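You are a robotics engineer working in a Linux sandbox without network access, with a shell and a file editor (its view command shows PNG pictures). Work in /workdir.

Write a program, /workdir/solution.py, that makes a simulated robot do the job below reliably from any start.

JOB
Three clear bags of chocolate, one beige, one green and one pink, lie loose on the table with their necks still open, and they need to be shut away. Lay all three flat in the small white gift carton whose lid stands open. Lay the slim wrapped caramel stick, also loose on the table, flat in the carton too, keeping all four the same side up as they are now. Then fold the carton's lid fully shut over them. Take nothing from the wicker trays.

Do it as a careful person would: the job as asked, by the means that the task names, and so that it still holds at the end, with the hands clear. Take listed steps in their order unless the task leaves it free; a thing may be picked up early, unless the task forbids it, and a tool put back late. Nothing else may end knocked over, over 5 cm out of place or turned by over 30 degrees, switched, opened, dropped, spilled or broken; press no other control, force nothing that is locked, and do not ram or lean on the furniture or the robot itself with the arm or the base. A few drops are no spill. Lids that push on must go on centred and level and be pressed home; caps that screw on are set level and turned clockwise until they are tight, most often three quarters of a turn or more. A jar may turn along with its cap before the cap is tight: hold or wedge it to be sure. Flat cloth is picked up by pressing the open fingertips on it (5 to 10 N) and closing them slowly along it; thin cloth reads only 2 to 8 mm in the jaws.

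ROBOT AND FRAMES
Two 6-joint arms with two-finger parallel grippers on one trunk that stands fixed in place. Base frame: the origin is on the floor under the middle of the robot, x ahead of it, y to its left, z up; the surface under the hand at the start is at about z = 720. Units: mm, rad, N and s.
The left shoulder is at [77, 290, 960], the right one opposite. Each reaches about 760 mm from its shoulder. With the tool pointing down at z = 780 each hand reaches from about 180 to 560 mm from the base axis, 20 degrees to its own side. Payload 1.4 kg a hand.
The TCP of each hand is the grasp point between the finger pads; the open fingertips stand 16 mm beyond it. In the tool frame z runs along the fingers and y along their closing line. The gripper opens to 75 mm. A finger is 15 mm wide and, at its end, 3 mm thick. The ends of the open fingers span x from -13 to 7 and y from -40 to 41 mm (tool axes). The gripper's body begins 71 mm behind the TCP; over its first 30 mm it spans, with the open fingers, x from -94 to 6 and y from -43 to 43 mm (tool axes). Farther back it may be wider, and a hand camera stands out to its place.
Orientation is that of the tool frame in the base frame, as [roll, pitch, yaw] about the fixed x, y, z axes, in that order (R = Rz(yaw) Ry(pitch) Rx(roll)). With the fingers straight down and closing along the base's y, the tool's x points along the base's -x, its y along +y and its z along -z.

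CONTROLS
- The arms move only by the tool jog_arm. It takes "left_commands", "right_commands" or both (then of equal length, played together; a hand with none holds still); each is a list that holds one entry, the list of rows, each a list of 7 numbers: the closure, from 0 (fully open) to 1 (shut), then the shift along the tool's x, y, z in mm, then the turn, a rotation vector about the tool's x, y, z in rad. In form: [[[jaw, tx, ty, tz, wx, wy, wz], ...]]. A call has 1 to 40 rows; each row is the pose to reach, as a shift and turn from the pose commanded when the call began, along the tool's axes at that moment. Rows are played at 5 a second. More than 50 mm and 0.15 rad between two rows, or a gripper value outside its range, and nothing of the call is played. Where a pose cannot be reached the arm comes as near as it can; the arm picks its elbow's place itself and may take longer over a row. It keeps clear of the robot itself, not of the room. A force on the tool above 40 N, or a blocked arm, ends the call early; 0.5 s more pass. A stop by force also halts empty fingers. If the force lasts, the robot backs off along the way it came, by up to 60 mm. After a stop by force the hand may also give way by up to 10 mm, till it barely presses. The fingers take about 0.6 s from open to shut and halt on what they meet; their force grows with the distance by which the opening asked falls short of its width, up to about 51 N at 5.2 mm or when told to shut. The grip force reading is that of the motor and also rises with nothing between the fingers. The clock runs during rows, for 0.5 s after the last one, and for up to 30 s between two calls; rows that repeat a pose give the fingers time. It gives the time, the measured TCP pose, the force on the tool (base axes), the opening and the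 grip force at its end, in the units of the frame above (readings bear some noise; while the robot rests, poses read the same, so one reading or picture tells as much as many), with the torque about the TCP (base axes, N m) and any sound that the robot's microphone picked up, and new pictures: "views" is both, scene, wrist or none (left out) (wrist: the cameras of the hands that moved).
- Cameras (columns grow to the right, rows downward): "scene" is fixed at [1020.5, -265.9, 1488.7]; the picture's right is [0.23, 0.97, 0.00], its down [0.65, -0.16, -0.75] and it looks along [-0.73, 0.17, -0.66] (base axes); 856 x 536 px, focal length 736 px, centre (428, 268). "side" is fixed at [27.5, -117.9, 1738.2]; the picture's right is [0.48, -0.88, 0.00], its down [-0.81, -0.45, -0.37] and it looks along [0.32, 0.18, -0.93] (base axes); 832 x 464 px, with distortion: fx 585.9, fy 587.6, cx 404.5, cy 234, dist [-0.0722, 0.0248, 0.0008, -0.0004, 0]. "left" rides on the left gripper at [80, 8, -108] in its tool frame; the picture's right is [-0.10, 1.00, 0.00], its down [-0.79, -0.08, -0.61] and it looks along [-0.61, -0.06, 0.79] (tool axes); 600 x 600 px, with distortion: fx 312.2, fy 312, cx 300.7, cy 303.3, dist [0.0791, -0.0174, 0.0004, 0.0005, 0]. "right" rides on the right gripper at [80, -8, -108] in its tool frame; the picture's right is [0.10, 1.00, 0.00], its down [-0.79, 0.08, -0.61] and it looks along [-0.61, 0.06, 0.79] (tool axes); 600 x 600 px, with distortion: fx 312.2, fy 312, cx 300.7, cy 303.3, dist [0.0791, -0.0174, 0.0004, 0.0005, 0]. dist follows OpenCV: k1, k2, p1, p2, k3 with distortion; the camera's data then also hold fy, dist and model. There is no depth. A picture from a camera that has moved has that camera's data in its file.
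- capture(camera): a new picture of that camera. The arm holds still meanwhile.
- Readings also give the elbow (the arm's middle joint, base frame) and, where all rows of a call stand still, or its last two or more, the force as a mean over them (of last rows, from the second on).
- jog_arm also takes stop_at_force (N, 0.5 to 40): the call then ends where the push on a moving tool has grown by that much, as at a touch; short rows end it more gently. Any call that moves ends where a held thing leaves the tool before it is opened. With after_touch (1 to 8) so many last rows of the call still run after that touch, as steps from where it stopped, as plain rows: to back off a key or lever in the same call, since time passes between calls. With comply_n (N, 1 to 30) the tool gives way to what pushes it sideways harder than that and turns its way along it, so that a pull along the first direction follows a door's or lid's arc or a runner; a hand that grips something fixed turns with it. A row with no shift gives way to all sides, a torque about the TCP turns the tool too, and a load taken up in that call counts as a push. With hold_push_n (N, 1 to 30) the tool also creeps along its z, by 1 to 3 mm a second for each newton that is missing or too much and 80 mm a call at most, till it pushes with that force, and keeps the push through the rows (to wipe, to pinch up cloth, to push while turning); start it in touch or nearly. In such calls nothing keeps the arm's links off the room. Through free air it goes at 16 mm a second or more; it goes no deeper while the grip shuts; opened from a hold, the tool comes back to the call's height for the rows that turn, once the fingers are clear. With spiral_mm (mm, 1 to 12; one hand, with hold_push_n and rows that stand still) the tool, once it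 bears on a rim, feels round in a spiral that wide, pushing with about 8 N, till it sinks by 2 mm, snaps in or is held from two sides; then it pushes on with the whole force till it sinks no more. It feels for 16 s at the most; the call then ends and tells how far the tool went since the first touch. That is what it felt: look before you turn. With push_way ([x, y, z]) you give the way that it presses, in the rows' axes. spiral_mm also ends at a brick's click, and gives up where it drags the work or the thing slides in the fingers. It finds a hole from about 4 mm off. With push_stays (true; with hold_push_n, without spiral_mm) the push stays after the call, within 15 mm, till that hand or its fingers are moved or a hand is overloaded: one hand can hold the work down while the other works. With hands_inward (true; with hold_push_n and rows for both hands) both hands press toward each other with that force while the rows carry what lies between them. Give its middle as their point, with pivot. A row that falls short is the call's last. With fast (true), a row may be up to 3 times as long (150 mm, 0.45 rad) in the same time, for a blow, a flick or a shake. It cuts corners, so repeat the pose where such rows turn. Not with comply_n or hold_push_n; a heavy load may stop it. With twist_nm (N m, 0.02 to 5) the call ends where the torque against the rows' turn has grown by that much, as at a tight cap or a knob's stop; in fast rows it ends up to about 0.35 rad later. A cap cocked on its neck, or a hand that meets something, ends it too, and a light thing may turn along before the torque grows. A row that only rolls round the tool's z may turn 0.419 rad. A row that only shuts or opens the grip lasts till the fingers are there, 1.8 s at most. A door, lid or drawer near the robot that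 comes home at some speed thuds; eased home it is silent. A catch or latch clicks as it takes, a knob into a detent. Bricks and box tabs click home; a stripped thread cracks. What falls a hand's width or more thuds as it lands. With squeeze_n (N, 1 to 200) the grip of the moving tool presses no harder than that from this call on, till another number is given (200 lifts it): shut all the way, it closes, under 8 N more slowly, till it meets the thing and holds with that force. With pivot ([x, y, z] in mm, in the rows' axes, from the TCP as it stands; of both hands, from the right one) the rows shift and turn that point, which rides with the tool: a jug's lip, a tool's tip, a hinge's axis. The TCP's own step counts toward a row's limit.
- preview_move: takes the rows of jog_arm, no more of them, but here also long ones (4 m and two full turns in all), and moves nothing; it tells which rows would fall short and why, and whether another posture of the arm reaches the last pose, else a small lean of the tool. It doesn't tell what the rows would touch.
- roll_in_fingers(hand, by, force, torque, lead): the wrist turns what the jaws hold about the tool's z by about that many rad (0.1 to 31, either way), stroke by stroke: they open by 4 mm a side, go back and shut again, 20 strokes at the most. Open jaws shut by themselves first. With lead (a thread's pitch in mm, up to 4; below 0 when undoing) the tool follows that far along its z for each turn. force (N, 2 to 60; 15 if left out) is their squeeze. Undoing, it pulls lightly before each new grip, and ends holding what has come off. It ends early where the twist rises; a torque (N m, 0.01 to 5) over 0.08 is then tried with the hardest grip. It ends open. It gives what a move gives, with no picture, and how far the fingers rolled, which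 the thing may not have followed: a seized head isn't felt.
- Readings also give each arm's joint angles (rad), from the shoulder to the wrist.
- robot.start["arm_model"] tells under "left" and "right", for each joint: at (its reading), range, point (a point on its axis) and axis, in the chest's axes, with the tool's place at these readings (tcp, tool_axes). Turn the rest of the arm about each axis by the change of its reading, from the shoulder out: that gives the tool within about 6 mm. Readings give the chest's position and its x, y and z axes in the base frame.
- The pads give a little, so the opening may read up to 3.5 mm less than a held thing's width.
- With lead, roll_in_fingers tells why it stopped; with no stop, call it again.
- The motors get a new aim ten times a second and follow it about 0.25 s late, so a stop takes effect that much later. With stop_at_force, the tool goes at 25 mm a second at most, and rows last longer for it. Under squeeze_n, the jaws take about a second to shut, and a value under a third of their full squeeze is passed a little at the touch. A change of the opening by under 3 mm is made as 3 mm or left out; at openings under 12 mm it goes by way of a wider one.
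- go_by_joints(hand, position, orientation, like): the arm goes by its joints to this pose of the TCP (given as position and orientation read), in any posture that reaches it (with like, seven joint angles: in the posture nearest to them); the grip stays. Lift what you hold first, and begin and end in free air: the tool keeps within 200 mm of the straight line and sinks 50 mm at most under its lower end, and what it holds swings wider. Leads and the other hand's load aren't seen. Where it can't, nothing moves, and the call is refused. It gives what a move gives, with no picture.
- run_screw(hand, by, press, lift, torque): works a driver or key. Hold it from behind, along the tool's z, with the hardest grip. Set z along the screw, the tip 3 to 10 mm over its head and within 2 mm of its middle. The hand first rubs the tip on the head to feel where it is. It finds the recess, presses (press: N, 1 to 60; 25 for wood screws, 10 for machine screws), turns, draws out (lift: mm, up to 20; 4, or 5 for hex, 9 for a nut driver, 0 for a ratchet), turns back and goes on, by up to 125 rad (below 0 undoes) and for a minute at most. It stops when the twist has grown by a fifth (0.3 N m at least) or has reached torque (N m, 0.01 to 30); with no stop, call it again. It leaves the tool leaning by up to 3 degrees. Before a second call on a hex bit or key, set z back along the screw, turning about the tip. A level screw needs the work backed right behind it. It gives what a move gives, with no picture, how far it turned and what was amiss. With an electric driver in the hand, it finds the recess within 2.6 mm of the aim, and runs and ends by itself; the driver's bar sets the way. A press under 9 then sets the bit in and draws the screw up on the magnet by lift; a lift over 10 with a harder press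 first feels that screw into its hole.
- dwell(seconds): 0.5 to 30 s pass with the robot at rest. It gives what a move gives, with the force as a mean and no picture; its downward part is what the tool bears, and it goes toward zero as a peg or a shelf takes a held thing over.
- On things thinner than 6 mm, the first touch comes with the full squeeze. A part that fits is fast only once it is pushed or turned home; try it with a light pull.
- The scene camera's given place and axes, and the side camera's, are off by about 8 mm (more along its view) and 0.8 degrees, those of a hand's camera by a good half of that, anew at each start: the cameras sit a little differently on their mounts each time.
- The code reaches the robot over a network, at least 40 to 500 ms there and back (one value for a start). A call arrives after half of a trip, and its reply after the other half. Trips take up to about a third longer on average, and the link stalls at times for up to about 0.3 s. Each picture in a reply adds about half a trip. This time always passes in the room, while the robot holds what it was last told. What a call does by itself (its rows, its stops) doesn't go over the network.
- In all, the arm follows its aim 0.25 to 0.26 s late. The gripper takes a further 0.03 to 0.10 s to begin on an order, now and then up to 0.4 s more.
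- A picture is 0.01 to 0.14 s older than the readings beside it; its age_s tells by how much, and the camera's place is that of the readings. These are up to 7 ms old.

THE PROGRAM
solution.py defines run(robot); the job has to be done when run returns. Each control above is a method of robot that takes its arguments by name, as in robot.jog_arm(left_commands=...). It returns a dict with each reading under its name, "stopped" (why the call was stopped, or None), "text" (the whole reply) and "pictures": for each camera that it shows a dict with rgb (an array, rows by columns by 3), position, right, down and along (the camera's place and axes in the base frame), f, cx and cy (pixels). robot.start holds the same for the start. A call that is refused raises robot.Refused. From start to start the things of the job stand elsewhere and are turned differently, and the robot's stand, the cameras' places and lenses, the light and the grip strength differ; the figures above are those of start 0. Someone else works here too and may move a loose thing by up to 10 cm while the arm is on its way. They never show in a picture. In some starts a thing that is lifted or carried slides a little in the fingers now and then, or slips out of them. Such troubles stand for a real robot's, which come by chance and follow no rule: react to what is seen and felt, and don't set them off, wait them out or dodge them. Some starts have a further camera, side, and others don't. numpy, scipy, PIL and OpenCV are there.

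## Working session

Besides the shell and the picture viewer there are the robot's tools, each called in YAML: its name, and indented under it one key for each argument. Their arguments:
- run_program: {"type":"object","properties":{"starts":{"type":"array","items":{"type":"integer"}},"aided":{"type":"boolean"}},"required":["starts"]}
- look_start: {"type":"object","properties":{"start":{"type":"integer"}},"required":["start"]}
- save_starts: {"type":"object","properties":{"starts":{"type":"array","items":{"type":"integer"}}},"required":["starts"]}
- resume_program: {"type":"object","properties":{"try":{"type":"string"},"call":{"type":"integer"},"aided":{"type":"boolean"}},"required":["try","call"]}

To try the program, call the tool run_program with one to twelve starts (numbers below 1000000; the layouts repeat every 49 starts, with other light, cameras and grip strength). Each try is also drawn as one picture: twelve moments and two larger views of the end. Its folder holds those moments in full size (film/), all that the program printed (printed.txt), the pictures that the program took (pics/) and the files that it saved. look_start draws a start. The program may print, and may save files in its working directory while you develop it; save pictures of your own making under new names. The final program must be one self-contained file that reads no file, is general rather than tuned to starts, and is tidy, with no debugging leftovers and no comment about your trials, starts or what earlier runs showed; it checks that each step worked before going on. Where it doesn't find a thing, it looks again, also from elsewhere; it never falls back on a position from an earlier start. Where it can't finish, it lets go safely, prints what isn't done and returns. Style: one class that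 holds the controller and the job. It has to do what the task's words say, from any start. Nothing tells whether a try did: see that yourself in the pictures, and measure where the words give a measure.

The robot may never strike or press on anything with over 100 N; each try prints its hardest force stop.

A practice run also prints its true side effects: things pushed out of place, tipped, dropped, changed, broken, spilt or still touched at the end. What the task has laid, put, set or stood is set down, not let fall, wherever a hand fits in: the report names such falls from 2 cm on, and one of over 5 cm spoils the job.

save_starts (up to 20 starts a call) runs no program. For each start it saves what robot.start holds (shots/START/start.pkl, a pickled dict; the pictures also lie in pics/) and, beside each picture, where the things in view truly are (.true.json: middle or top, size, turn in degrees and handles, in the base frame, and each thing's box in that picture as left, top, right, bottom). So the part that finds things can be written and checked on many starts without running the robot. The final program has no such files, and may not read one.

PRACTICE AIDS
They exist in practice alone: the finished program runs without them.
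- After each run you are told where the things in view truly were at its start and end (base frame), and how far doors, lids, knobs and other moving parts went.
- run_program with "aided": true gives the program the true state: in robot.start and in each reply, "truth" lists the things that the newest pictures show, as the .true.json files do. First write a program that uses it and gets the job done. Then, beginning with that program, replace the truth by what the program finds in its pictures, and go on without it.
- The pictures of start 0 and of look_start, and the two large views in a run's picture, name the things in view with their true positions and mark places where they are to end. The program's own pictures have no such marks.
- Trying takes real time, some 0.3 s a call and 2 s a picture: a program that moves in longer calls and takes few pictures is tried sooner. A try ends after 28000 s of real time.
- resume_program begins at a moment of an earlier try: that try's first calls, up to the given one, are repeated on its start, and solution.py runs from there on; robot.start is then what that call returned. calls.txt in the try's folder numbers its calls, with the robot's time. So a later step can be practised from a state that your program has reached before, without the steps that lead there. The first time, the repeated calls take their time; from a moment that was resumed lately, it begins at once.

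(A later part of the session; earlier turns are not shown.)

```bash
cd /workdir && cat src/e_plan.py
```

```text
    # ------------------------------------------------------------------ keeping clear

    def balls(self, arm, joints, opening, held=None):
        """Middles and radii of balls that fill the fingers (tips first), hand, load and wrist."""
        tool, points, _ = self.chain(arm, joints + self.misreading(arm, joints))
        fingers = np.vstack(FINGER_BALLS[:, None] * [[1, 1, 1, 1], [1, -1, 1, 1]])
        balls = np.vstack([fingers, PALM_BALLS])
        if held:
            balls = np.vstack([balls, np.insert(carry(held.frame, outline_of(held.shape)), 3, 4, axis=1)])
        wrist = [[0.3, 0.7, 0], [0, 1, 0], [0, 0, 1]] @ points[..., 2:5, :]
        middles = np.concatenate([carry(tool, balls[:, :3]), wrist], -2) + arm.base
        spread = np.multiply.outer(opening / 2, np.sign(fingers[:, 1:2]))
        middles[..., :len(fingers), :] += spread * tool[..., None, :3, 1]
        return middles, np.r_[balls[:, 3], 34, 46, 48]

    def carton_boxes(self, lid):
        """Frames and half sizes of the carton's walls, lid and flap."""
        boxes = []
        for face in carton_faces(lid)[[0, 1, 2, 3, 5, 6]]:
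            sides = face[[1, 3]] - face[0]
            u, v = sides / norm(sides, axis=1, keepdims=True)
            boxes.append((self.carton.frame @ from_axes(face.mean(0), [u, v, np.cross(u, v)]),
                          np.r_[norm(sides, axis=1) / 2, 1]))
        return boxes

    def obstacles(self, arm, but=None):
        """Frames and half sizes of boxes round the robot itself and the loose packets."""
        boxes = [(pose(BASE_PLATE[0] + arm.base), BASE_PLATE[1]), (pose(arm.points[0]), (60, 60, 300))]
        boxes += [(self.tool_at(other) @ shift(z=-110), (120, 70, 130))
                  for other in self.arms.values() if other is not arm]
        return boxes + [(p.frame, (*p.shape.film, p.shape.thick)) for p in self.loose if p is not but]

    @staticmethod
    def gap(middles, radii, boxes):
        """The least distance from the balls to any of the boxes."""
        points, least = np.ascontiguousarray(middles.reshape(-1, 3).T, np.float32), np.inf
        for frame, half in boxes:
            box = np.float32(np.c_[inv(frame)[:3], half])
            beyond = np.maximum(abs(box[:, :3] @ points + box[:, 3:4]) - box[:, 4:], 0)
            least = np.minimum(least, (beyond * beyond).sum(0))
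        return (np.sqrt(least).reshape(middles.shape[:-1]) - radii).min(-1)

    def intrusion(self, middles, radii):
        """How deep the balls reach into space that other things may fill; high up, that counts half."""
        if self.clutter is None:
            return np.zeros(middles.shape[:-2])
        level = np.clip((middles[..., 2] - radii - TABLE) // 20, 1, 14).astype(int)
        depth = radii + 12 + level - self.clutter[(level, *self.cells(middles))]
        return (np.maximum(depth, 0) * np.where(level < 4, 1, 0.5)).max(-1)

    @staticmethod
    def cells(points):
        """Where points lie in the maps of the table, whose cells are 10 mm wide."""
        cell = np.round((np.clip(points[..., :2] - AREA_MIDDLE, np.negative(AREA), AREA) + AREA) / 10)
        return cell[..., 0].astype(int), cell[..., 1].astype(int)

    def toll(self, arm, ways):
        """Cost of ways through six postures each, and by how much each comes too near to something."""
        joints = np.concatenate([np.linspace(ways[:, i], ways[:, i + 1], count, axis=1)
                                 for i, count in enumerate((8, 11, 16, 11, 8))], 1)
        middles, radii = self.balls(arm, joints, self.opening(arm), arm.held)
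        boxes = self.obstacles(arm) + [(pose(), (2000, 2000, TABLE))]
        gap = self.gap(middles, radii, boxes + (self.carton_boxes(self.carton.lid) if self.carton else []))
        steps = norm(np.diff(middles[:, :, [0, -1]], axis=1), axis=-1).mean(-1)
        gone = np.pad(steps, ((0, 0), (1, 0))).cumsum(1)
        wanted = np.minimum(gap[:, :1] - 2 + gone / 12, gap[:, -1:] - 2 + (gone[:, -1:] - gone) / 12)
        lack = np.maximum(np.minimum(wanted, 22) - gap, 0)
        intrusion = self.intrusion(middles, radii)
        cost = gone[:, -1] + 15 * lack.max(1) ** 2 + 60 * lack.mean(1) + 5 * np.maximum(30 - gap, 0).mean(1)
        cost += 20 * np.maximum(steps - 30, 0).max(1) + 20 * (intrusion.max(1) + 2 * intrusion.mean(1))
        if arm.held:
            cost += (steps * np.maximum(middles[:, 1:, 0, 2] - TABLE - 75, 0)).sum(1) / 20
        return cost, np.maximum(lack.max(1), (intrusion.max(1) - intrusion[:, [0, -1]].max(1)) / 2)

    def route(self, arm, goal):
        """Joint angles along a short, low and clear way to the goal: a plain one, bent if need be."""
        start = self.joints(arm)
        rise, fall, x, y = grid((0, 35, 80, 150), (0, 35, 130), *[span(170, 85 if arm.held else 120)] * 2)
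        first = self.joints_for(arm, shift(z=rise) @ self.tool_at(arm, start))[0]
        last = self.joints_for(arm, shift(z=fall) @ self.tool_at(arm, goal))[0]
        middles = [self.joints_for(arm, shift(x, y) @ self.tool_at(arm, first + part * (last - first)))[0]
                   for part in (0.2, 0.8)]
        ways = np.stack(np.broadcast_arrays(start, first, *middles, last, goal), 1)
        for spread in (0.35, 0.3, 0.2, 0.2, 0.12, 0.12, 0.06, 0.06):
            cost, lack = self.toll(arm, ways)
            order = np.argsort(cost)
            ways = ways[np.tile(order[:6], 20)]
            if lack[order[0]] < 5:
                break
            bent = ways[6:, 1:5] + self.random.normal(0, spread, (114, 4, 6)) * self.random.random((114, 4, 1)) ** 2
            ways[6:, 1:5] = self.joints_for(arm, self.tool_at(arm, np.clip(bent, *arm.limits)))[0]
        if lack[order[0]] > 14:
            raise RuntimeError(f"the {arm.hand} arm has no clear way")
        return ways[0, 1:]

    # ------------------------------------------------------------------ choosing poses

    def strain(self, arm, joints, room, gap, intrusion):
        """Cost of postures near the arm's limits, near obstacles or like ones that failed."""
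        cost = 2 * ramp(room, 0.2, 0) ** 2 + 4 * ramp(gap, 16, 0) ** 2 + intrusion / 5
        for hand, tried in self.tried:
            cost = cost + (hand == arm.hand) * ramp(abs(joints - tried).max(-1), 0.3, 0)
        return np.where((gap > 2) & (room > 0.02), cost, np.inf)

    def rate(self, arm, tools, opening, rise, but=None):
        """Cost of coming straight down by rise to each tool pose; infinite where that can't be."""
        joints, room = self.joints_for(arm, tools)
        cost, near = np.full(room.shape, np.inf), room > 0.03
        if near.any():
            way, room = self.joints_for(arm, shift(z=np.linspace(0, rise, 4)) @ tools[near][:, None])
            middles, radii = self.balls(arm, way, np.broadcast_to(opening, near.shape)[near][:, None])
            gap = self.gap(middles, radii, self.obstacles(arm, but) + self.carton_boxes(self.carton.lid))
            gap = np.minimum(gap, (middles[..., 2] - radii - TABLE + 4)[..., TIP_BALLS:].min(-1)).min(1)
            cost[near] = self.strain(arm, joints[near], room.min(1), gap, self.intrusion(middles[:, 0], radii))
        return cost

    def viewpoints(self, arm, target, distances=(290, 360, 450), margin=70):
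        """Roomy postures in which the hand's camera sees the target past the fingers, best first."""
        facing, pitch, lean, far = grid(np.arange(24) * 15 * DEG, np.arange(-15, 46, 15) * DEG,
                                        np.arange(-1, 2) * 25 * DEG, distances)
        sight = carry(arm.mount, np.outer(far, [0, -np.sin(20 * DEG), np.cos(20 * DEG)]))
        joints, room = self.joints_for(arm, hand_pose(pose(target), facing, pitch, lean) @ pose(TIP - sight))
        middles, radii = self.balls(arm, joints, JAW)
        good = ((room > 0.1) & ((middles[..., 2] - radii).min(1) > TABLE + 1.8 * margin)
                & (self.gap(middles, radii, self.obstacles(arm)) > margin / 2)
                & (self.intrusion(middles, radii) == 0))
        if self.carton:
            into = inv(self.carton.frame)
            eyes = (into @ self.tool_at(arm, joints) @ arm.mount)[:, :3, 3]
            good &= self.gap(middles, radii, self.carton_boxes(self.carton.lid)) > margin
            good &= unobstructed(place_of(into, target), eyes, self.carton.lid)
        if self.clutter is None:
            good &= norm((middles - arm.points[0])[..., :2], axis=-1).max(1) < 460
            good &= abs(middles[..., 1]).max(1) < 360
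        if not good.any():
            raise RuntimeError(f"the {arm.hand} hand has nowhere to look from")
        return joints[good][np.argsort((far / 200 + abs(lean) + pitch - room)[good])]

    def berths(self, shape):
        """Frames in which a packet may come down on the stack in the carton, and their costs."""
        side, swing, roll, nod = grid((-1, 1), np.arange(-2, 3) * 8 * DEG,
                                      np.arange(-2, 3) * 6 * DEG, np.arange(-1, 2) * 4 * DEG)
        height = self.stack_height() + abs(roll) * shape.film[1] + abs(nod) * shape.film[0] / 2
        across = 0.6 * np.clip(self.packed[-1].frame[0, 3], -20, 20) if self.packed else 0
        frames = (self.carton.frame @ shift(across) @ spin("z", side * np.pi / 2 + swing)
                  @ shift(3, 0, height) @ spin("x", roll) @ spin("y", nod))
        return frames, (abs(swing) / 12 + abs(roll) / 6 + abs(nod) / 3) / DEG

    def stack_height(self):
        return FLOOR + sum(packet.shape.thick for packet in self.packed)

    def free_spots(self, packet=None):
        """Frames on bare table where a packet can wait for a better grip."""
        spots = on_table(*grid(np.arange(280, 600, 60), np.arange(-240, 370, 60), np.arange(8) * np.pi / 4))
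        bare = self.clutter[0][self.cells(spots[:, :3, 3])] > 70
        boxes = self.obstacles(self.arms["left"], packet) + self.carton_boxes(self.carton.lid)
        return spots[bare & (self.gap(spots[:, None, :3, 3], 80, boxes) > 0)]

    def plan_grip(self, packet):
        """The hand and grip that best bring a packet into the carton, or else to a spot between."""
        shape, arms = packet.shape, list(self.arms.values())
        along, facing, pitch = (a[:, None] for a in grid((-45, -28, -12, 5, 20), (0, np.pi),
                                                         np.arange(-45, 46, 7.5) * DEG))
        skew, lean, spare = grid(np.linspace(-1, 1, 7) * shape.skew, np.arange(-1, 2) * 4 * DEG, (26, 12))
        opening = np.minimum(shape.grip / np.cos(skew) + 20 * np.tan(abs(skew)) + spare, JAW)
        holds, grips = hand_pose(shift(along), facing, pitch), hand_pose(shift(along), facing + skew, pitch, lean)
        awkward = ((pitch - 8 * DEG) / (35 * DEG)) ** 2 + ((along + 12) / 28) ** 2
        berths, price = self.berths(shape)
        take = np.array([self.rate(arm, packet.frame @ grips, opening, 60, packet) for arm in arms])
        take += awkward + 1.5 * abs(skew / shape.skew) ** 1.5 + abs(lean) / (4 * DEG) + (spare < 20)
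        put = np.array([self.rate(arm, berths @ holds, shape.grip + RELEASE, 50, packet) for arm in arms])
        onward, spots = (put + price).min(2, keepdims=True), [None]
        if (take + onward).min() > take.min() + 3.5:
            spots += list(self.free_spots(packet))
            rests = [np.array([self.rate(arm, spot @ holds, JAW, 60, packet) for arm in arms])
                     for spot in spots[1:]]
            onward = np.dstack([onward] + [3 + rest + (rest + awkward + onward).min() for rest in rests])
        cost = take.min(2) + onward.min(2)
        i, j = np.unravel_index(cost.argmin(), cost.shape)
        return Record(cost=cost.min(), arm=arms[i], hold=holds[j, 0], spot=spots[onward[i, j].argmin()],
                      grip=grips[j, take[i, j].argmin()], opening=opening[take[i, j].argmin()])

    def plan_fold(self):
        """The hand, and the tool poses in which its shut fingers lead the lid's edge down."""
        offset, facing, pitch, lean = grid((-45, 0, 45), np.arange(24) * 15 * DEG,
                                           np.arange(-20, 41, 12) * DEG, np.arange(-2, 3) * 15 * DEG)
        hands, lid = hand_pose(np.eye(4), facing, pitch, lean), self.carton.lid
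        angles = np.linspace(lid, min(lid, 6 * DEG), int(lid / (10 * DEG)) + 2)
        slant = np.arctan2(-hands[:, 2, 2], hands[:, 0, 2])[:, None]
        edge = shift(HALF_WIDTH - LID * np.cos(angles), offset[:, None], RIM + 3 + LID * np.sin(angles))
        lap = np.minimum(angles, slant)
        arcs = edge @ shift(18 * np.cos(lap), 0, -18 * np.sin(lap)) @ hands[:, None]
        start = shift(32 * np.sin(lid), 0, 20 * max(np.cos(lid), 0)) @ arcs[:, :1]
        tools, costs = self.carton.frame @ np.concatenate([start, arcs], 1), []
        for arm in self.arms.values():
            joints, room = self.joints_for(arm, tools[:, 1:])
            cost = np.where(room.min(1) > 0.03, self.rate(arm, tools[:, 0], 0.0, 30), np.inf)
            near = np.isfinite(cost)
            middles, radii = self.balls(arm, joints[near], 0.0)
            gaps = [self.gap(middles[:, i, TIP_BALLS:], radii[TIP_BALLS:],
                             self.obstacles(arm) + self.carton_boxes(angle)) for i, angle in enumerate(angles)]
            cost[near] += self.strain(arm, joints[near, 0], room[near].min(1), np.min(gaps, 0),
                                      self.intrusion(middles, radii).max(1))
            costs.append(cost + abs(offset) / 60 + 2 * (1 + hands[:, 2, 2]) + np.maximum(hands[:, 0, 0], 0)
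                         + 2 * np.maximum(hands[:, 0, 2], 0))
        return self.cheapest(costs, tools)

    def plan_shove(self, away):
        """The hand, and the tool poses in which its shut fingers draw the carton along by a wall."""
        way = np.round(np.arctan2(*(away @ self.carton.frame[:2, :2])[::-1]) / (np.pi / 2)) * np.pi / 2
        wall = abs(np.cos(way)) * HALF_WIDTH + abs(np.sin(way)) * HALF_LENGTH
        facing, pitch, lean = (a[:, None] for a in grid(np.arange(12) * 30 * DEG, np.arange(-30, 46, 15) * DEG,
                                                        np.arange(-1, 2) * 12 * DEG))
        places = shift(wall + np.array([-17, SHOVE - 8]), 0, RIM - 14)
        tools = hand_pose(self.carton.frame @ spin("z", way) @ places, facing, pitch, lean)
        return self.cheapest([np.where(self.joints_for(arm, tools[:, 1])[1] > 0.03,
                                       self.rate(arm, tools[:, 0], 0.0, 45), np.inf)
                              + (abs(np.cos(facing)) + abs(pitch) + abs(lean))[:, 0]
                              for arm in self.arms.values()], tools)

    def cheapest(self, costs, tools):
        i, j = np.unravel_index(np.argmin(costs), np.shape(costs))
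        return Record(cost=np.min(costs), arm=list(self.arms.values())[i], tools=tools[j])
```

```bash
cd /workdir && cat src/f_job.py src/dev.py
```

```text
    # ------------------------------------------------------------------ getting ready

    def park(self, arm):
        """Draw an arm back, high and to its own side, with its camera on the table."""
        side = HANDS[arm.hand]
        self.travel(arm, self.joints_for(arm, hand_pose(shift(330, 300 * side, 1005), -0.8 * side, 0.3))[0])
        self.set_jaw(arm, JAW)

    def make_way(self, arm=None):
        """Park every arm but this one."""
        for other in self.arms.values():
            if other is not arm:
                self.park(other)

    def prepare(self):
        """Find the carton, calibrate the arms and cameras on it and map the table."""
        self.make_way()
        self.carton = self.search_carton([self.look(name) for name in self.nudges])
        if not self.carton:
            raise RuntimeError("the carton is not to be seen")
        views = []
        for arm in self.arms.values():
            self.calibrate(arm, views)
        for name in self.nudges:
            view = self.look(name)
            fit = self.best_fit(self.match_carton([view], self.carton.frame, [self.carton.lid], 60), 0.7)
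            if fit:
                nudge = self.carton.frame @ inv(fit.frame)
                self.nudges[name], view.camera = nudge @ self.nudges[name], nudge @ view.camera
                views.append(view)
        self.note_packets(views)
        self.map_clutter(views)

    def calibrate(self, arm, views):
        """Add views of the carton from unlike postures till they agree on the arm's errors."""
        choices = self.viewpoints(arm, place_of(self.carton.frame, [15, 0, 55]))
        novelty = np.full(len(choices), np.inf)
        for _ in range(10):
            goal = choices[novelty.argmax()]
            novelty = np.minimum(novelty, norm(choices - goal, axis=1))
            self.travel(arm, goal)
            view, lid = self.look(arm.hand), self.carton.lid
            fit = self.best_fit([self.fit_carton(view, *self.align_carton(
                view, self.carton.frame @ spin("z", flip), [lid], 72, 12.5 * DEG, span(24, 12)), doubt=30)
                for flip in ((0,) if views else (0, np.pi))], 0.75)
            if fit:
                view.carton = inv(view.camera) @ fit.frame
                view.weight = np.linalg.cholesky(inv(4 * fit.spread + np.diag([0.5] * 3 + [6e-6] * 3))).T
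                views.append(view)
                self.carton = Record(frame=self.fit_arms(views), lid=lid)
                own = [view for view in views if view.name == arm.hand]
                if len(own) >= 5 and max(view.miss for view in views) < 4:
                    return self.park(arm)
                if len(own) >= 5:
                    del views[np.argmax([view.miss for view in views])]
        raise RuntimeError(f"the {arm.hand} hand's views of the carton disagree")

    def fit_arms(self, views):
        """Fit the arms' errors to their views of the carton and of their fingertips. Gives the carton's frame."""
        arms = [arm for arm in self.arms.values() if any(view.name == arm.hand for view in views)]
        groups = [[view for view in views if view.name == arm.hand] for arm in arms]
        tips = [self.fingertips(arm, group) for arm, group in zip(arms, groups)]
        cartons, weights = np.array([view.carton for view in views]), np.array([view.weight for view in views])
        guess = levelled(views[0].camera @ cartons[0])

        def apply(x):
            for arm, own in zip(arms, x[3:].reshape(-1, 21)):
                arm.offset, arm.sag = own[:6] * MISREAD, SAG * (1 + 0.4 * own[6:12])
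                arm.mount = arm.given_mount @ pose(3.5 * own[12:15], 0.35 * DEG * own[15:18])
                arm.base += (self.chain(arm, HOME)[0] - self.tool_at(arm, HOME))[:3, 3] + 2 * own[18:]
            carton = guess @ shift(*30 * x[:2]) @ spin("z", x[2] / 20)
            cameras = np.concatenate([self.tool_at(arm, np.array([view.joints for view in group])) @ arm.mount
                                      for arm, group in zip(arms, groups)])
            errors = inv(carton) @ cameras @ cartons
            return carton, cameras, np.c_[errors[:, :3, 3], turn_of(errors)]

        def misfit(x):
            errors = (weights @ apply(x)[2][..., None]).ravel()
            pixels = [project(group[0], SEEN_TIPS, arm.mount) - seen for arm, group, seen in zip(arms, groups, tips)]
            return np.r_[errors, np.arcsinh(np.ravel(pixels)), x[3:]]

        carton, cameras, errors = apply(least_squares(misfit, np.zeros(3 + 21 * len(arms)), max_nfev=30).x)
        for view, camera, error in zip(views, cameras, errors):
            view.camera, view.miss = camera, norm(error[:3])
        return carton

    def survey(self):
        """With both arms out of the way, see where the carton and the loose packets are now."""
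        self.make_way()
        views = [self.look(name) for name in (*self.nudges, *HANDS)]
        self.track_carton(views)
        self.note_packets(views)
        return views

    def shove_carton(self, away):
        """Slide the carton a little, about this way, to make room for a hand."""
        plan, self.shoved = self.plan_shove(away), True
        if not np.isfinite(plan.cost):
            raise RuntimeError("no hand reaches into the carton to slide it")
        self.make_way(plan.arm)
        self.set_jaw(plan.arm, 0)
        self.travel(plan.arm, self.joints_for(plan.arm, shift(z=40) @ plan.tools[0])[0])
        for tool in (shift(z=26) @ plan.tools[0], *plan.tools):
            self.slide(plan.arm, tool, 6, 4)
        self.lift(plan.arm, 45)

    # ------------------------------------------------------------------ packing

    def find(self, shape):
        """The loose packet of this shape that is best taken next, looked for till one shows."""
        def doubt(packet):
            return 20 * ramp(packet.score, 1.8, 1.25)

        def found():
            return [packet for packet in self.loose if packet.shape is shape]

        views = self.survey()
        for x, y in ((330, 0), (330, -200), (330, 200), (560, 250), (560, -150), (560, 50), (330, 400)):
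            for arm in self.arms.values():
                if y * HANDS[arm.hand] > -100 and not any(doubt(packet) < 12 for packet in found()):
                    self.travel(arm, self.viewpoints(arm, (x, y, TABLE))[0])
                    views.append(self.look(arm.hand))
                    self.note_packets(views)
                    self.park(arm)
        if not found():
            raise RuntimeError(f"no loose {shape.name} is to be seen")
        return min(found(), key=lambda packet: self.plan_grip(packet).cost + doubt(packet))

    def find_stray(self):
        """Look for the packet that slipped or was laid askew, which may lie in or on the carton."""
        self.survey()
        stray, frame = self.stray, levelled(self.stray.frame)
        for goal in self.viewpoints(stray.arm, place_of(frame, [0, 0, 25]), (230, 280), 30)[:21:7]:
            self.travel(stray.arm, goal)
            view = self.look(stray.arm.hand)

            def best(frames, reach, swing):
                return max((self.fit_packet(view, stray.shape, guess, reach, swing, 0.3, stray.rosy)
                            for guess in frames), key=lambda fit: fit.total)

            rough = levelled(best(shift(z=np.arange(0, 40, 12)) @ frame, 50, 40 * DEG).frame)
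            height, nod = grid(np.arange(0, 41, 4), np.arange(-2, 3) * 12 * DEG)
            frames = (shift(z=height) @ rough @ spin("y", nod))[height >= 45 * abs(nod)]
            packet = best(frames, 10, 5 * DEG)
            if packet.sweet > 0.55 and packet.colour > 0.5:
                stray.frame = packet.frame
                self.loose = [other for other in self.loose if apart(other.frame, packet.frame) > 30]
                return packet
        self.stray = None
        raise RuntimeError(f"the {stray.shape.name} is not where it was lost")

    def refind(self, arm, packet, reach):
        """Look at a packet from close by and bring its frame and colour up to date."""
        film, rosy = (0.3, packet.rosy) if self.stray else (1.0, None)
        seen = self.fit_packet(self.look(arm.hand), packet.shape, packet.frame, reach, film=film, rosy=rosy)
        if seen.total < 0.7:
            raise RuntimeError(f"the {packet.shape.name} is not where it was seen")
        packet.frame, packet.rosy = seen.frame, seen.rosy

    def approach(self, packet):
        """Bring the hand that is to take a packet near it. Gives the plan for the grip."""
        plan, arm = self.plan_grip(packet), None
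        for _ in range(2):
            if plan.arm is not arm and np.isfinite(plan.cost):
                arm = plan.arm
                choices = self.viewpoints(arm, place_of(packet.frame, [0, 0, 5]), (230, 280, 340), 30)[:25]
                near = self.joints_for(arm, packet.frame @ plan.grip)[0]
                self.make_way(arm)
                self.travel(arm, choices[norm(choices - near, axis=1).argmin()])
                self.refind(arm, packet, 24)
                plan = self.plan_grip(packet)
        if not np.isfinite(plan.cost):
            if apart(self.carton.frame, packet.frame) < 200:
                self.shove_carton((self.carton.frame - packet.frame)[:2, 3])
            raise RuntimeError(f"no grip brings the {packet.shape.name} to the carton")
        self.make_way(plan.arm)
        return plan

    def pick(self, packet, plan):
        """Grip a packet by its long edges, with the fingertips on what it lies on, and lift it."""
        arm = plan.arm
        self.tried.append((arm.hand, self.joints_for(arm, packet.frame @ plan.grip)[0]))
        self.set_jaw(arm, plan.opening)
        self.travel(arm, self.joints_for(arm, shift(z=30) @ packet.frame @ plan.grip)[0])
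        self.refind(arm, packet, 14)
        self.slide(arm, shift(z=17) @ packet.frame @ plan.grip)
        if self.lower(arm, packet.frame @ plan.grip, (6,) if self.stray else (8, 14, 20)) > 11:
            raise RuntimeError(f"a finger has come down on something beside the {packet.shape.name}")
        self.set_jaw(arm, 0)
        self.ease(arm)
        if not self.holds(arm, packet.shape):
            raise RuntimeError(f"the {arm.hand} hand has missed the {packet.shape.name}")
        arm.held = Record(shape=packet.shape, rosy=packet.rosy, frame=inv(plan.hold), origin=packet.frame)
        self.loose, self.stray = [other for other in self.loose if other is not packet], None
        self.lift(arm, 35)
        self.check_hold(arm, self.look(arm.hand), 1.0)

    def holds(self, arm, shape):
        return -6 < self.opening(arm) - shape.grip < 10

    def check_hold(self, arm, view, film):
        """See that the packet is still in the fingers, and how it lies there now."""
        held, tool = arm.held, self.tool_at(arm)
        if not self.holds(arm, held.shape):
            raise RuntimeError(f"the {held.shape.name} has slipped out of the {arm.hand} hand")
        squashed = Record(**vars(held.shape))
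        squashed.film, squashed.sweet = np.array([squashed.film, squashed.sweet]) * [1, 0.9]
        seen = self.fit_packet(view, squashed, tool @ held.frame, 18, 15.5 * DEG, film, held.rosy)
        if seen.sweet < 0.35:
            raise RuntimeError(f"the {held.shape.name} lies askew in the {arm.hand} hand")
        held.frame = inv(tool) @ seen.frame

    def landing(self, arm, spots):
        """The tool pose that lays the held packet on one of the spots, or else on the stack."""
        shape = arm.held.shape
        frames, price = self.berths(shape) if spots is None else (spots, 0)
        tools = frames @ inv(arm.held.frame)
        cost = price + self.rate(arm, tools, shape.grip + RELEASE, 40)
        cost += 0.3 * norm(self.joints_for(arm, tools)[0] - self.joints(arm), axis=1)
        if not np.isfinite(cost.min()):
            raise RuntimeError(f"the {shape.name} can't be set down as it is held")
        return tools[cost.argmin()]

    def set_down(self, arm, tool, rise):
        """Come straight down by rise to the tool pose, let go at the touch and go up again."""
        self.travel(arm, self.joints_for(arm, shift(z=rise) @ tool)[0])
        self.slide(arm, shift(z=rise - 4) @ tool)
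        self.slide(arm, shift(z=12) @ tool)
        if not -13 < self.lower(arm, tool, (6, 12, 18)) < 10:
            raise RuntimeError(f"the {arm.held.shape.name} does not come to rest where it should")
        self.ease(arm)
        self.set_jaw(arm, self.opening(arm) + RELEASE)
        self.part_with(arm)
        self.lift(arm, rise + 10)
        self.set_jaw(arm, JAW)

    def part_with(self, arm):
        """Note that a hand is empty; a packet that it left by the carton is stray till it is seen."""
        held, arm.held = arm.held, None
        frame = self.tool_at(arm) @ held.frame
        box = (self.carton.frame, (HALF_WIDTH, HALF_LENGTH, 1000))
        if self.gap(carry(frame, outline_of(held.shape)), 20, [box]) < 0:
            self.stray = Record(arm=arm, shape=held.shape, rosy=held.rosy, frame=frame)

    def lay(self, arm):
        """Lay the held packet on the stack in the carton. Gives it as it is then seen."""
        held, level = arm.held, self.stack_height()
        tool = self.landing(arm, None)
        self.travel(arm, self.joints_for(arm, shift(*20 * tool[:2, 0], RIM + 24 - level) @ tool)[0])
        view = self.look(arm.hand)
        self.check_hold(arm, view, 0.0)
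        cover(view.hidden, project(view, carry(self.tool_at(arm) @ held.frame, outline_of(held.shape)[:10])))
        self.track_carton([view])
        self.set_down(arm, self.landing(arm, None), RIM + 16 - level)
        frame = shift(z=level) @ levelled(self.stray.frame)
        return self.fit_packet(self.look(arm.hand), held.shape, frame, 18, 15.5 * DEG, 0.0, held.rosy)

    def count_in(self, packet, across=16):
        """Count a packet as packed if it lies flat in the carton and this near its middle line."""
        frame = inv(self.carton.frame) @ packet.frame
        inside = (abs(carry(frame, outline_of(packet.shape))) < [HALF_WIDTH, HALF_LENGTH - 3, RIM + 2]).all()
        if not (inside and packet.sweet > 0.5 and abs(frame[0, 3]) < across):
            return False
        self.packed.append(Record(shape=packet.shape, frame=frame))
        self.stray, self.tried = None, []
        return True

    def pack(self, shape):
        """Bring one more packet into the carton, by way of the table if one grip won't do."""
        for _ in range(3):
            packet = self.find_stray() if self.stray else self.find(shape)
            if self.stray and self.count_in(packet, 16 if self.plan_grip(packet).cost < 5 else HALF_WIDTH):
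                return
            plan = self.approach(packet)
            self.pick(packet, plan)
            if plan.spot is not None:
                self.set_down(plan.arm, self.landing(plan.arm, plan.spot[None]), 28)
            elif self.count_in(self.lay(plan.arm)):
                return
        raise RuntimeError(f"the {shape.name} does not lie in the carton")

    # ------------------------------------------------------------------ the lid

    def see_lid(self, arm):
        """Look at the carton and measure how far its lid stands open."""
        for goal in self.viewpoints(arm, place_of(self.carton.frame, [0, 0, RIM]))[:30:10]:
            self.travel(arm, goal)
            view = self.look(arm.hand)
            fit = self.best_fit([self.match_carton([view], self.carton.frame, lids * DEG, 40, 15.5 * DEG)[0]
                                 for lids in (np.arange(2), np.arange(4, 40, 4), np.arange(40, 125, 6))], 0.7)
            if fit:
                self.carton = Record(frame=levelled(fit.frame), lid=max(fit.lid, 0))
                return
        raise RuntimeError("the lid is not to be seen")

    def shut_lid(self):
        """Fold the lid down with the fingertips, press it home and see that it is shut."""
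        self.survey()
        plan = self.plan_fold()
        if plan.cost > 4 and not self.shoved:
            self.shove_carton(np.array([1.0, 0]))
            self.survey()
            plan = self.plan_fold()
        if not np.isfinite(plan.cost):
            self.shoved = False
            raise RuntimeError("no hand reaches round the lid")
        arm, tools = plan.arm, plan.tools
        self.set_jaw(arm, 0)
        joints = self.joints_for(arm, tools)[0]
        self.travel(arm, joints[0])
        self.follow(arm, joints[1:], 8)
        self.lower(arm, shift(z=TABLE + RIM + 1 - place_of(tools[-1], TIP)[2]) @ tools[-1], (12, 20))
        self.lift(arm, 60)
        self.carton.lid = 0.0
        self.see_lid(arm)
        if self.carton.lid > 3 * DEG:
            raise RuntimeError(f"the lid stands {self.carton.lid / DEG:.0f} degrees open")

    # ------------------------------------------------------------------ the job

    def let_go(self):
        """After a failed step: put back what is held, open the hands and raise them."""
        for arm in self.arms.values():
            if arm.held and self.holds(arm, arm.held.shape):
                spots = np.concatenate([self.free_spots(), [arm.held.origin]])
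                self.set_down(arm, self.landing(arm, spots[spots[:, 2, 3] < TABLE + 1]), 28)
            elif arm.held:
                self.part_with(arm)
            if place_of(self.tool_at(arm), TIP)[2] < TABLE + RIM + 10:
                self.set_jaw(arm, max(arm.jaw, self.opening(arm) + RELEASE))
                self.lift(arm, 45)

    def attempt(self, step, *arguments):
        """Do a step, anew after each setback. Tells whether it was done."""
        for _ in range(5):
            try:
                self.let_go()
                step(*arguments)
                return True
            except (RuntimeError, self.robot.Refused) as setback:
                print(f"Setback: {setback}.")
        return False

    def run(self):
        steps = [("finding the carton", self.prepare)]
        steps += [(f"laying the {which} bag in", self.pack, BAG) for which in ("first", "second", "third")]
        steps += [("laying the caramel stick in", self.pack, STICK), ("shutting the lid", self.shut_lid)]
        while steps and self.attempt(*steps[0][1:]):
            del steps[0]
        for arm in self.arms.values():
            self.attempt(self.park, arm)
        print("Not done: " + ", ".join(step[0] for step in steps) + "." if steps else "The job is done.")


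def run(robot):
    CartonPacker(robot).run()


# ---------------------------------------------------------------- DEV ONLY
import builtins, pickle, time, traceback, os
np.set_printoptions(precision=1, suppress=True, linewidth=200)
cv2.setNumThreads(1)
_f = open('out.txt', 'a'); _S = Record(truth={}, n=0, pics=[], job=None, clock=0, t0=time.time())
def log(*a): builtins.print(f'[{_S.n}]', *a, file=_f, flush=True)
def print(*a): builtins.print(*a); log('PRINT', *a)
_N = ['filled almond bag', 'filled matcha bag', 'filled strawberry bag', 'spare caramel slim stick']
def _upd(r):
    t = r.get('truth')
    for a in (t['things'] if isinstance(t, dict) else t) if t else (): _S.truth[a['name']] = a
def _fr(f): return f'{f[:3, 3]}/{yaw_of(f) / DEG:.1f}'
def _perr(f):
    c = [(norm(f[:2, 3] - _S.truth[n]['centre'][:2]), n) for n in _N if n in _S.truth]
    if not c: return ''
    t = _S.truth[min(c)[1]]; e = inv(shift(*t['centre']) @ shift(z=-4) @ spin('z', (t['yaw'] + 90) * DEG)) @ f
    return f"ERR {t['name'].split()[1]} {_fr(e)} sz{t['size'][2]:.0f}" + (f" tilt{t['tilt']}" if 'tilt' in t else '')
def _cerr(f):
    t = _S.truth.get('gift carton')
    return 'ERR ' + _fr(inv(on_table(*t.get('top', t.get('centre'))[:2], t['yaw'] * DEG)) @ f) if t else ''
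class _R:
    def __init__(s, r): s.r = r; s.start = r.start; s.Refused = r.Refused; _upd(r.start)
    def __getattr__(s, n):
        def f(**k):
            t = time.time(); r = getattr(s.r, n)(**k); _S.times[n] = round(_S.times.get(n, 0) + time.time() - t, 1); _S.n += 1; _upd(r); _S.clock = r.get('clock', _S.clock)
            x = [l for l in r['text'].split('\n') if l and not l.startswith(('left_', 'right_', 'clock', 'chest', 'left joints', 'right joints'))]
            if n == 'jog_arm' and (x or r['stopped']): log('  TEXT', r['stopped'], x)
            for c, p in (r.get('pictures') or {}).items():
                j = _S.job
                _S.pics.append(dict(name=c, call=_S.n, pic={**p, 'rgb': cv2.imencode('.jpg', p['rgb'][..., ::-1], [1, 94, cv2.IMWRITE_JPEG_SAMPLING_FACTOR, cv2.IMWRITE_JPEG_SAMPLING_FACTOR_444])[1]},
                                    truth={k: v for k, v in _S.truth.items() if k in _N or 'carton' in k}, why=[f.name for f in traceback.extract_stack() if f.name not in ('g', 'f', 'look', '<listcomp>')][-1],
                                    state=pickle.dumps({k: v for k, v in vars(j).items() if k not in ('robot', 'clutter', 'readings')} | {'readings': {k: v for k, v in j.readings.items() if k not in ('pictures', 'truth')}})))
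            return r
        return f
def _wrap(name, fmt):
    if not hasattr(CartonPacker, name): return
    o = getattr(CartonPacker, name)
    def g(s, *a, **k):
        r = o(s, *a, **k)
        try:
            t = fmt(s, r, *a, **k)
            if t is not None: log(name, t)
        except Exception as e: log(name, 'LOGFAIL', repr(e))
        return r
    setattr(CartonPacker, name, g)
def _in(n): return any(f.name == n for f in traceback.extract_stack())
_wrap('calibrate', lambda s, r, a, V: f"n{len(V)} miss{np.array([v.miss for v in V])} {_cerr(s.carton.frame)}" + ''.join(f"\n    off{a.offset / DEG} sag{a.sag[1:5] * 1e3} m{(inv(a.given_mount) @ a.mount)[:3, 3]}" for a in s.arms.values()) if a.hand == 'right' else None)
_fo = CartonPacker.follow; _S.moves = []; _S.times = {}
def _follow(s, a, W, *x, **k):
    e = dict(n=_S.n, hand=a.hand, here=s.joints(a), lead=a.lead.copy(), W=np.array(W), why=traceback.extract_stack()[-2].name, held=bool(a.held)); _S.moves.append(e)
    r = _fo(s, a, W, *x, **k); e.update(got=s.joints(a), lead2=a.lead.copy()); return r
CartonPacker.follow = _follow
_wrap('fit_carton', lambda s, r, v, *a, **k: None if _in('search_carton') or (r.share > .8 and (_in('survey') or _in('calibrate'))) else f"p{len(_S.pics) - 1} {v.name} met{r.met} share{r.share:.2f} lid{r.lid / DEG:.1f} {_cerr(r.frame)}")
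_wrap('search_carton', lambda s, r, *a: f"{_fr(r.frame)} met{r.met} share{r.share:.2f} {_cerr(r.frame)}" if r else 'NONE')
_wrap('track_carton', lambda s, r, *a: f"{_fr(s.carton.frame)} lid{s.carton.lid / DEG:.1f} {_cerr(s.carton.frame)}" if _in('survey') else None)
_wrap('note_packets', lambda s, r, V: f"p{len(_S.pics) - 1} " + ' | '.join(f"{p.shape.name[:3]} {p.score:.2f} {p.frame[:2, 3].round()}" for p in s.loose))
_wrap('fit_packet', lambda s, r, v, sh, f, *a, **k: None if _in('spot_packets') or _in('find_stray') else f"p{len(_S.pics) - 1} {_S.pics[-1]['why']} o{r.outline:.2f} s{r.sweet:.2f} r{r.rosy:.2f} c{r.colour:.2f} t{r.total:.2f} moved{_fr(inv(f) @ r.frame)} {_perr(r.frame)}")
_wrap('find_stray', lambda s, r: f"p{len(_S.pics) - 1} s{r.sweet:.2f} c{r.colour:.2f} {_fr(inv(s.carton.frame) @ r.frame)} nod{np.arcsin(-r.frame[2, 0]) / DEG:.0f} {_perr(r.frame)}")
_wrap('count_in', lambda s, r, p, *a: f"{r} {_fr(inv(s.carton.frame) @ p.frame)} carton {_cerr(s.carton.frame)}")
_wrap('plan_grip', lambda s, b, p: None if _in('find') else f"{b.cost:.1f} {b.arm.hand} p{np.arcsin(-b.hold[2, 0]) / DEG:.0f} s{wrap(np.arctan2(b.grip[1, 1], b.grip[0, 1]) - np.pi / 2, np.pi) / DEG:.0f} l{np.arcsin(b.grip[2, 1]) / DEG:.0f} a{place_of(b.grip, TIP)[0]:.0f} w{b.opening:.0f} {'' if b.spot is None else 'RELAY ' + _fr(b.spot)}")
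_wrap('slide', lambda s, r, a, t, *x, **k: f"miss{s.tool_at(a)[:3, 3] - t[:3, 3]}" if norm(s.tool_at(a)[:3, 3] - t[:3, 3]) > 2 else None)
_wrap('lower', lambda s, r, a, t, *x, **k: f"h{r:.1f} d{s.tool_at(a)[:2, 3] - t[:2, 3]} rot{turn_of(inv(t) @ s.tool_at(a)) / DEG} F{s.readings[a.hand + '_force']}")
_wrap('set_jaw', lambda s, r, a, w: f"w{s.opening(a)}" if w == 0 else None)
_wrap('plan_fold', lambda s, r: f"{r.cost:.1f} {r.arm.hand} x{(inv(s.carton.frame) @ r.tools[0])[:3, 0]} z{(inv(s.carton.frame) @ r.tools[0])[:3, 2]}")
_wrap('plan_shove', lambda s, r, a: f"{r.cost:.1f} {r.arm.hand}")
_wrap('attempt', lambda s, r, st, *a: f"{st.__name__} {r} clock{_S.clock} real{time.time() - _S.t0:.0f} cpu{time.process_time():.0f}" if st.__name__ != 'park' else None)
def run(robot):
    _S.job = CartonPacker(_R(robot))
    try: _S.job.run()
    except Exception: log(traceback.format_exc()); raise
    finally: log(_S.times, len(_S.pics)); pickle.dump(dict(pics=_S.pics, moves=_S.moves, clutter=_S.job.clutter), open('log.pkl', 'wb'))
```

```bash
cd /workdir; cat dry.py; cat rep.py; cat ed.py; cat L.sh; cat t13.py; cat solution.py | tail -50; ls runs
```

```text
from rep import *
import rep,builtins
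from summ import truth
N={'filled almond bag':BAG,'filled matcha bag':BAG,'filled strawberry bag':BAG,'spare caramel slim stick':STICK}
class Dry(CartonPacker):
    def follow(s,a,W,pace):
        q=np.zeros(7); q[JOINTS]=W[-1]; s.readings[a.hand+'_joint angles']=q
    def lower(s,a,t,d=0): s.follow(a,[s.joints_for(a,t)[0]],0); return 0
    def set_jaw(s,a,w): a.jaw=w; s.readings[a.hand+'_width']=w or (s.cur.shape.grip if s.cur else 0)
    def look(s,n): return None
    def refind(s,*a): pass
    def check_hold(s,*a): pass
    def see_lid(s,a): s.travel(a,s.viewpoints(a,place_of(s.carton.frame,[0,0,RIM]))[0])
    def survey(s): s.make_way(); return []
    def toll(s,a,w):
        c,l=super().toll(a,w); s.nt+=1; s.lack=l[c.argmin()]; return c,l
    def route(s,a,g):
        s.nt=0; r=super().route(a,g); s.o+=f' [{s.nt}:{s.lack:.0f}]' if s.nt>3 else ''
        if a.held:
            z=max(place_of(s.tool_at(a,np.linspace(p,q,8)),TIP)[:,2].max() for p,q in zip(r,r[1:]))-TABLE; s.o+=f' ^{z:.0f}' if z>100 else ''
        return r
    def plan_fold(s): r=super().plan_fold(); s.o+=f' F{r.cost:.1f}'; return r
    def shove_carton(s,w):
        p=s.plan_shove(w); s.o+=f' SHOVE{p.cost:.1f}'; super().shove_carton(w); d=(p.tools[1]-p.tools[0])[:3,3]; s.carton.frame=pose(d/norm(d)*SHOVE)@s.carton.frame
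    def prepare(s):
        s.make_way()
        for a in s.arms.values():
            c=s.viewpoints(a,place_of(s.carton.frame,[15,0,55])); s.travel(a,c[0]); s.park(a)
    def pick(s,p,b):
        s.cur=p; s.o+=f" |{b.cost:.1f}{b.arm.hand[0]}"+(f" p{np.arcsin(-b.hold[2,0])/DEG:.0f} s{wrap(np.arctan2(b.grip[1,1],b.grip[0,1])-np.pi/2,np.pi)/DEG:.0f}" if b.cost>2 else '')+('' if b.spot is None else ' RELAY'); super().pick(p,b)
    def part_with(s,a):
        f=s.tool_at(a)@a.held.frame; super().part_with(a)
        if not s.stray: s.loose.append(Record(frame=levelled(f),shape=s.cur.shape,score=2,rosy=0))
        s.cur=None
    def lay(s,a):
        h,level=a.held,s.stack_height(); tool=s.landing(a,None)
        s.travel(a,s.joints_for(a,shift(*20*tool[:2,0],RIM+24-level)@tool)[0]); s.set_down(a,s.landing(a,None),RIM+16-level)
        return Record(frame=shift(z=level)@levelled(s.stray.frame),shape=h.shape,sweet=1)
def setup(s,noise=0):
    d=pickle.load(open(f'shots/{s%100}/start.pkl','rb')); j=Dry(Record(start=d,Refused=KeyError,capture=lambda camera:d)); T=truth(s%100); g=T['gift carton']; gc=g.get('top',g.get('centre'))
    j.carton=Record(frame=on_table(*gc[:2],g['yaw']*DEG),lid=LID_OPEN); j.o=f'{s:2d}'; j.cur=None
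    j.loose=[Record(frame=on_table(*T[n]['centre'][:2],(T[n]['yaw']+90)*DEG),shape=N[n],score=2,rosy=0) for n in N]
    j.clutter=np.zeros((73,133)); j.clutter[:12]=1; j.clutter[:,:26]=120
    return j
def one(s):
    j=setup(s); t=time.time()
    def p(x): j.o+=' '+x
    rep.print=p; j.run(); return j.o.replace('The job is done.','ok')[:330]+f' {time.time()-t:.0f}s'
if __name__=='__main__':
    from multiprocessing import Pool
    for o in Pool(2).imap(one,[int(a) for a in sys.argv[1:]] or range(30)): print(o,flush=True)
import sys,pickle,glob,time,os
from mont import mont
exec(open('/workdir/prog.py').read())
np.set_printoptions(precision=2,suppress=True,linewidth=190)
cv2.setNumThreads(1)
_C={}
def LOG(run):
    if run not in _C: _C[run]=pickle.load(open(glob.glob(f'/workdir/runs/*{run}')[-1]+'/log.pkl','rb'))
    return _C[run]
def get(run,i):
    e=LOG(run)['pics'][i]; j=CartonPacker.__new__(CartonPacker); vars(j).update(pickle.loads(e['state'])); j.clutter=LOG(run)['clutter']; [vars(a).setdefault('base',np.zeros(3)) for a in j.arms.values()]
    p={**e['pic'],'rgb':cv2.imdecode(e['pic']['rgb'],1)[...,::-1]}; j.robot=Record(capture=lambda camera:{'pictures':{camera:p}})
    return j,j.look(e['name']),e
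def draw(j,v,carton=None,packets=()):
    im=np.ascontiguousarray(v.rgb[...,::-1]).astype(np.uint8); c=carton or j.carton
    if c:
        pts,_=carton_edges((inv(c.frame)@v.camera)[:3,3],c.lid)
        for u in project(v,carry(c.frame,pts)): cv2.circle(im,tuple(np.round(u*8).astype(int).tolist()),10,(0,0,255),-1,shift=3)
    for p in packets:
        for m,h,z in((0,p.shape.film,4),(p.shape.sweet_at,p.shape.sweet,p.shape.thick-1)):
            cv2.polylines(im,[np.round(8*project(v,carry(p.frame,np.array([[m+a*h[0],b*h[1],z] for a,b in((1,1),(1,-1),(-1,-1),(-1,1))])))).astype(np.int32)],True,(255,0,0),1,shift=3)
    return im
if __name__=='__main__':
    ims=[]
    for a in sys.argv[1:]:
        if '_' in a: run=a; continue
        j,v,e=get(run,int(a)); arm=j.arms.get(v.name)
        im=draw(j,v,None,j.loose+([Record(shape=arm.held.shape,frame=j.tool_at(arm)@arm.held.frame)] if arm and arm.held else []))
        im=im[:450] if v.hand else im; k=min(480/im.shape[1],360/im.shape[0]); im=cv2.resize(im,None,fx=k,fy=k,interpolation=cv2.INTER_AREA)
        cv2.putText(im,f"{a} {e['why']}",(4,16),0,.55,(255,0,0),2); ims.append(im)
    cv2.imwrite('/workdir/v/a.png',mont(ims,min(3,len(ims))))
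def ed(name,*pairs):
    p=f'/workdir/src/{name}.py'; s=open(p).read()
    for a,b in zip(pairs[::2],pairs[1::2]):
        if isinstance(a,tuple):
            i=s.index(a[0]); k=s.index(a[1],i) if a[1] else len(s); s=s[:i]+b+s[k:]
        else:
            assert s.count(a)==1,(name,s.count(a),a); s=s.replace(a,b)
    open(p,'w').write(s)
#!/bin/bash
# L.sh run pattern before after
grep -v "track_carton\|attempt\|PRINT.*was stopped" /workdir/runs/*$1/out.txt | grep -B$3 -A$4 -m${5:-1} "$2" | sed 's/fit_packet //; s/ tilt0//; s/ sz[78]//; s/  */ /g; s/ c0.00//; s/ rot\[[^]]*\]//' | cut -c1-${W:-160}
from rep import *
def views(run):
    P=LOG(run)['pics']; k=[i for i,e in enumerate(P) if e['why']=='survey'][0]; J=get(run,k)[0]; V=[]
    for i,e in enumerate(P[:k]):
        if e['why']=='calibrate' or i>2:
            j,v,e=get(run,i)
            v.camera=J.tool_at(J.arms[v.name],v.joints)@J.arms[v.name].mount if v.hand else J.nudges[v.name]@J.camera_pose(e['pic']); V.append(v)
    return J,V
def one(run):
    j,V=views(run); j.map_clutter(V); c=j.clutter; j.carton=Record(frame=shift(-900),lid=0); pickle.dump(c,open(f'/tmp/clutter{run.split("start")[1]}.pkl','wb'))
    v=[v for v in V if v.name=='scene'][0]; v=V[-1]; px,h=j.top_view(v,shift(*AREA_MIDDLE,TABLE),*AREA,3); im=sample(v.rgb,px)[...,::-1].astype(np.uint8)
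    m=cv2.applyColorMap(cv2.resize(c.clip(0,255).astype(np.uint8),im.shape[1::-1],interpolation=0),cv2.COLORMAP_JET); m[cv2.resize((c==1).astype(np.uint8),im.shape[1::-1],interpolation=0)>0]=90
    return [im,m]
if __name__=='__main__':
    from multiprocessing import Pool
    cv2.imwrite('v/a.png',cv2.resize(mont(sum(Pool(2).map(one,sys.argv[1:],1),[]),4),None,fx=.8,fy=.8))
        """After a failed step: put back what is held, open the hands and raise them."""
        for arm in self.arms.values():
            if arm.held and self.holds(arm, arm.held.shape):
                spots = np.concatenate([self.free_spots(), [arm.held.origin]])
                self.set_down(arm, self.landing(arm, spots[spots[:, 2, 3] < TABLE + 1]), 28)
            elif arm.held:
                self.part_with(arm)
            if place_of(self.tool_at(arm), TIP)[2] < TABLE + RIM + 10:
                self.set_jaw(arm, max(arm.jaw, self.opening(arm) + RELEASE))
                self.lift(arm, 45)

    def attempt(self, step, *arguments):
        """Do a step, anew after each setback. Tells whether it was done."""
        for _ in range(5):
            try:
                self.let_go()
                step(*arguments)
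                return True
            except (RuntimeError, self.robot.Refused) as setback:
                print(f"Setback: {setback}.")
        return False

    def run(self):
        steps = [("finding the carton", self.prepare)]
        steps += [(f"laying the {which} bag in", self.pack, BAG) for which in ("first", "second", "third")]
        steps += [("laying the caramel stick in", self.pack, STICK), ("shutting the lid", self.shut_lid)]
        while steps and self.attempt(*steps[0][1:]):
            del steps[0]
        for arm in self.arms.values():
            self.attempt(self.park, arm)
        print("Not done: " + ", ".join(step[0] for step in steps) + "." if steps else "The job is done.")


def run(robot):
    CartonPacker(robot).run()
import pickle,re
def run(robot):
    j=CartonPacker(robot); a=j.arms['left']; j.park(j.arms['right']); R=np.random.default_rng(1); out=[]
    for facing in (0,.8,1.5,2.0,2.4,-.8,-1.6,-2.2):
        q=j.joints_for(a,hand_pose(shift(400,290+np.sign(facing)*200*(abs(facing)>1.9),900),facing))[0]
        j.follow(a,[q],36); T=j.chain(a,j.joints(a)+a.lead)[0]
        for k in range(45):
            pan=R.uniform(-1.0,.5); tool=None
            for _ in range(200):
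                z=R.uniform(720,900); pitch=R.uniform(-.8,.6); f=pan+R.uniform(-2.1,2.1); lean=R.uniform(-.1,.1)
                A,B=(hand_pose(shift(77+r*np.cos(pan),290+r*np.sin(pan),z),f,pitch,lean) for r in(350,100))
                if j.joints_for(a,A)[1]>.05 and abs(f-facing)<1.2: tool=1; break
            if not tool: continue
            P=inv(T)@np.array([A,B]); r=robot.preview_move(left_commands=[np.c_[[.07,.07],P[:,:3,3],turn_of(P)].tolist()]); out.append((A,B,r['text']))
    pickle.dump((a,out),open('prev.pkl','wb')); print(len(out),out[0][2][:400])
003_start0
005_start0
005_start1
005_start2
005_start4
006_start0
007_start0
008_start0
009_start1
009_start18
009_start2
009_start3
010_start1
010_start18
010_start20
010_start28
010_start4
010_start7
011_start0
```

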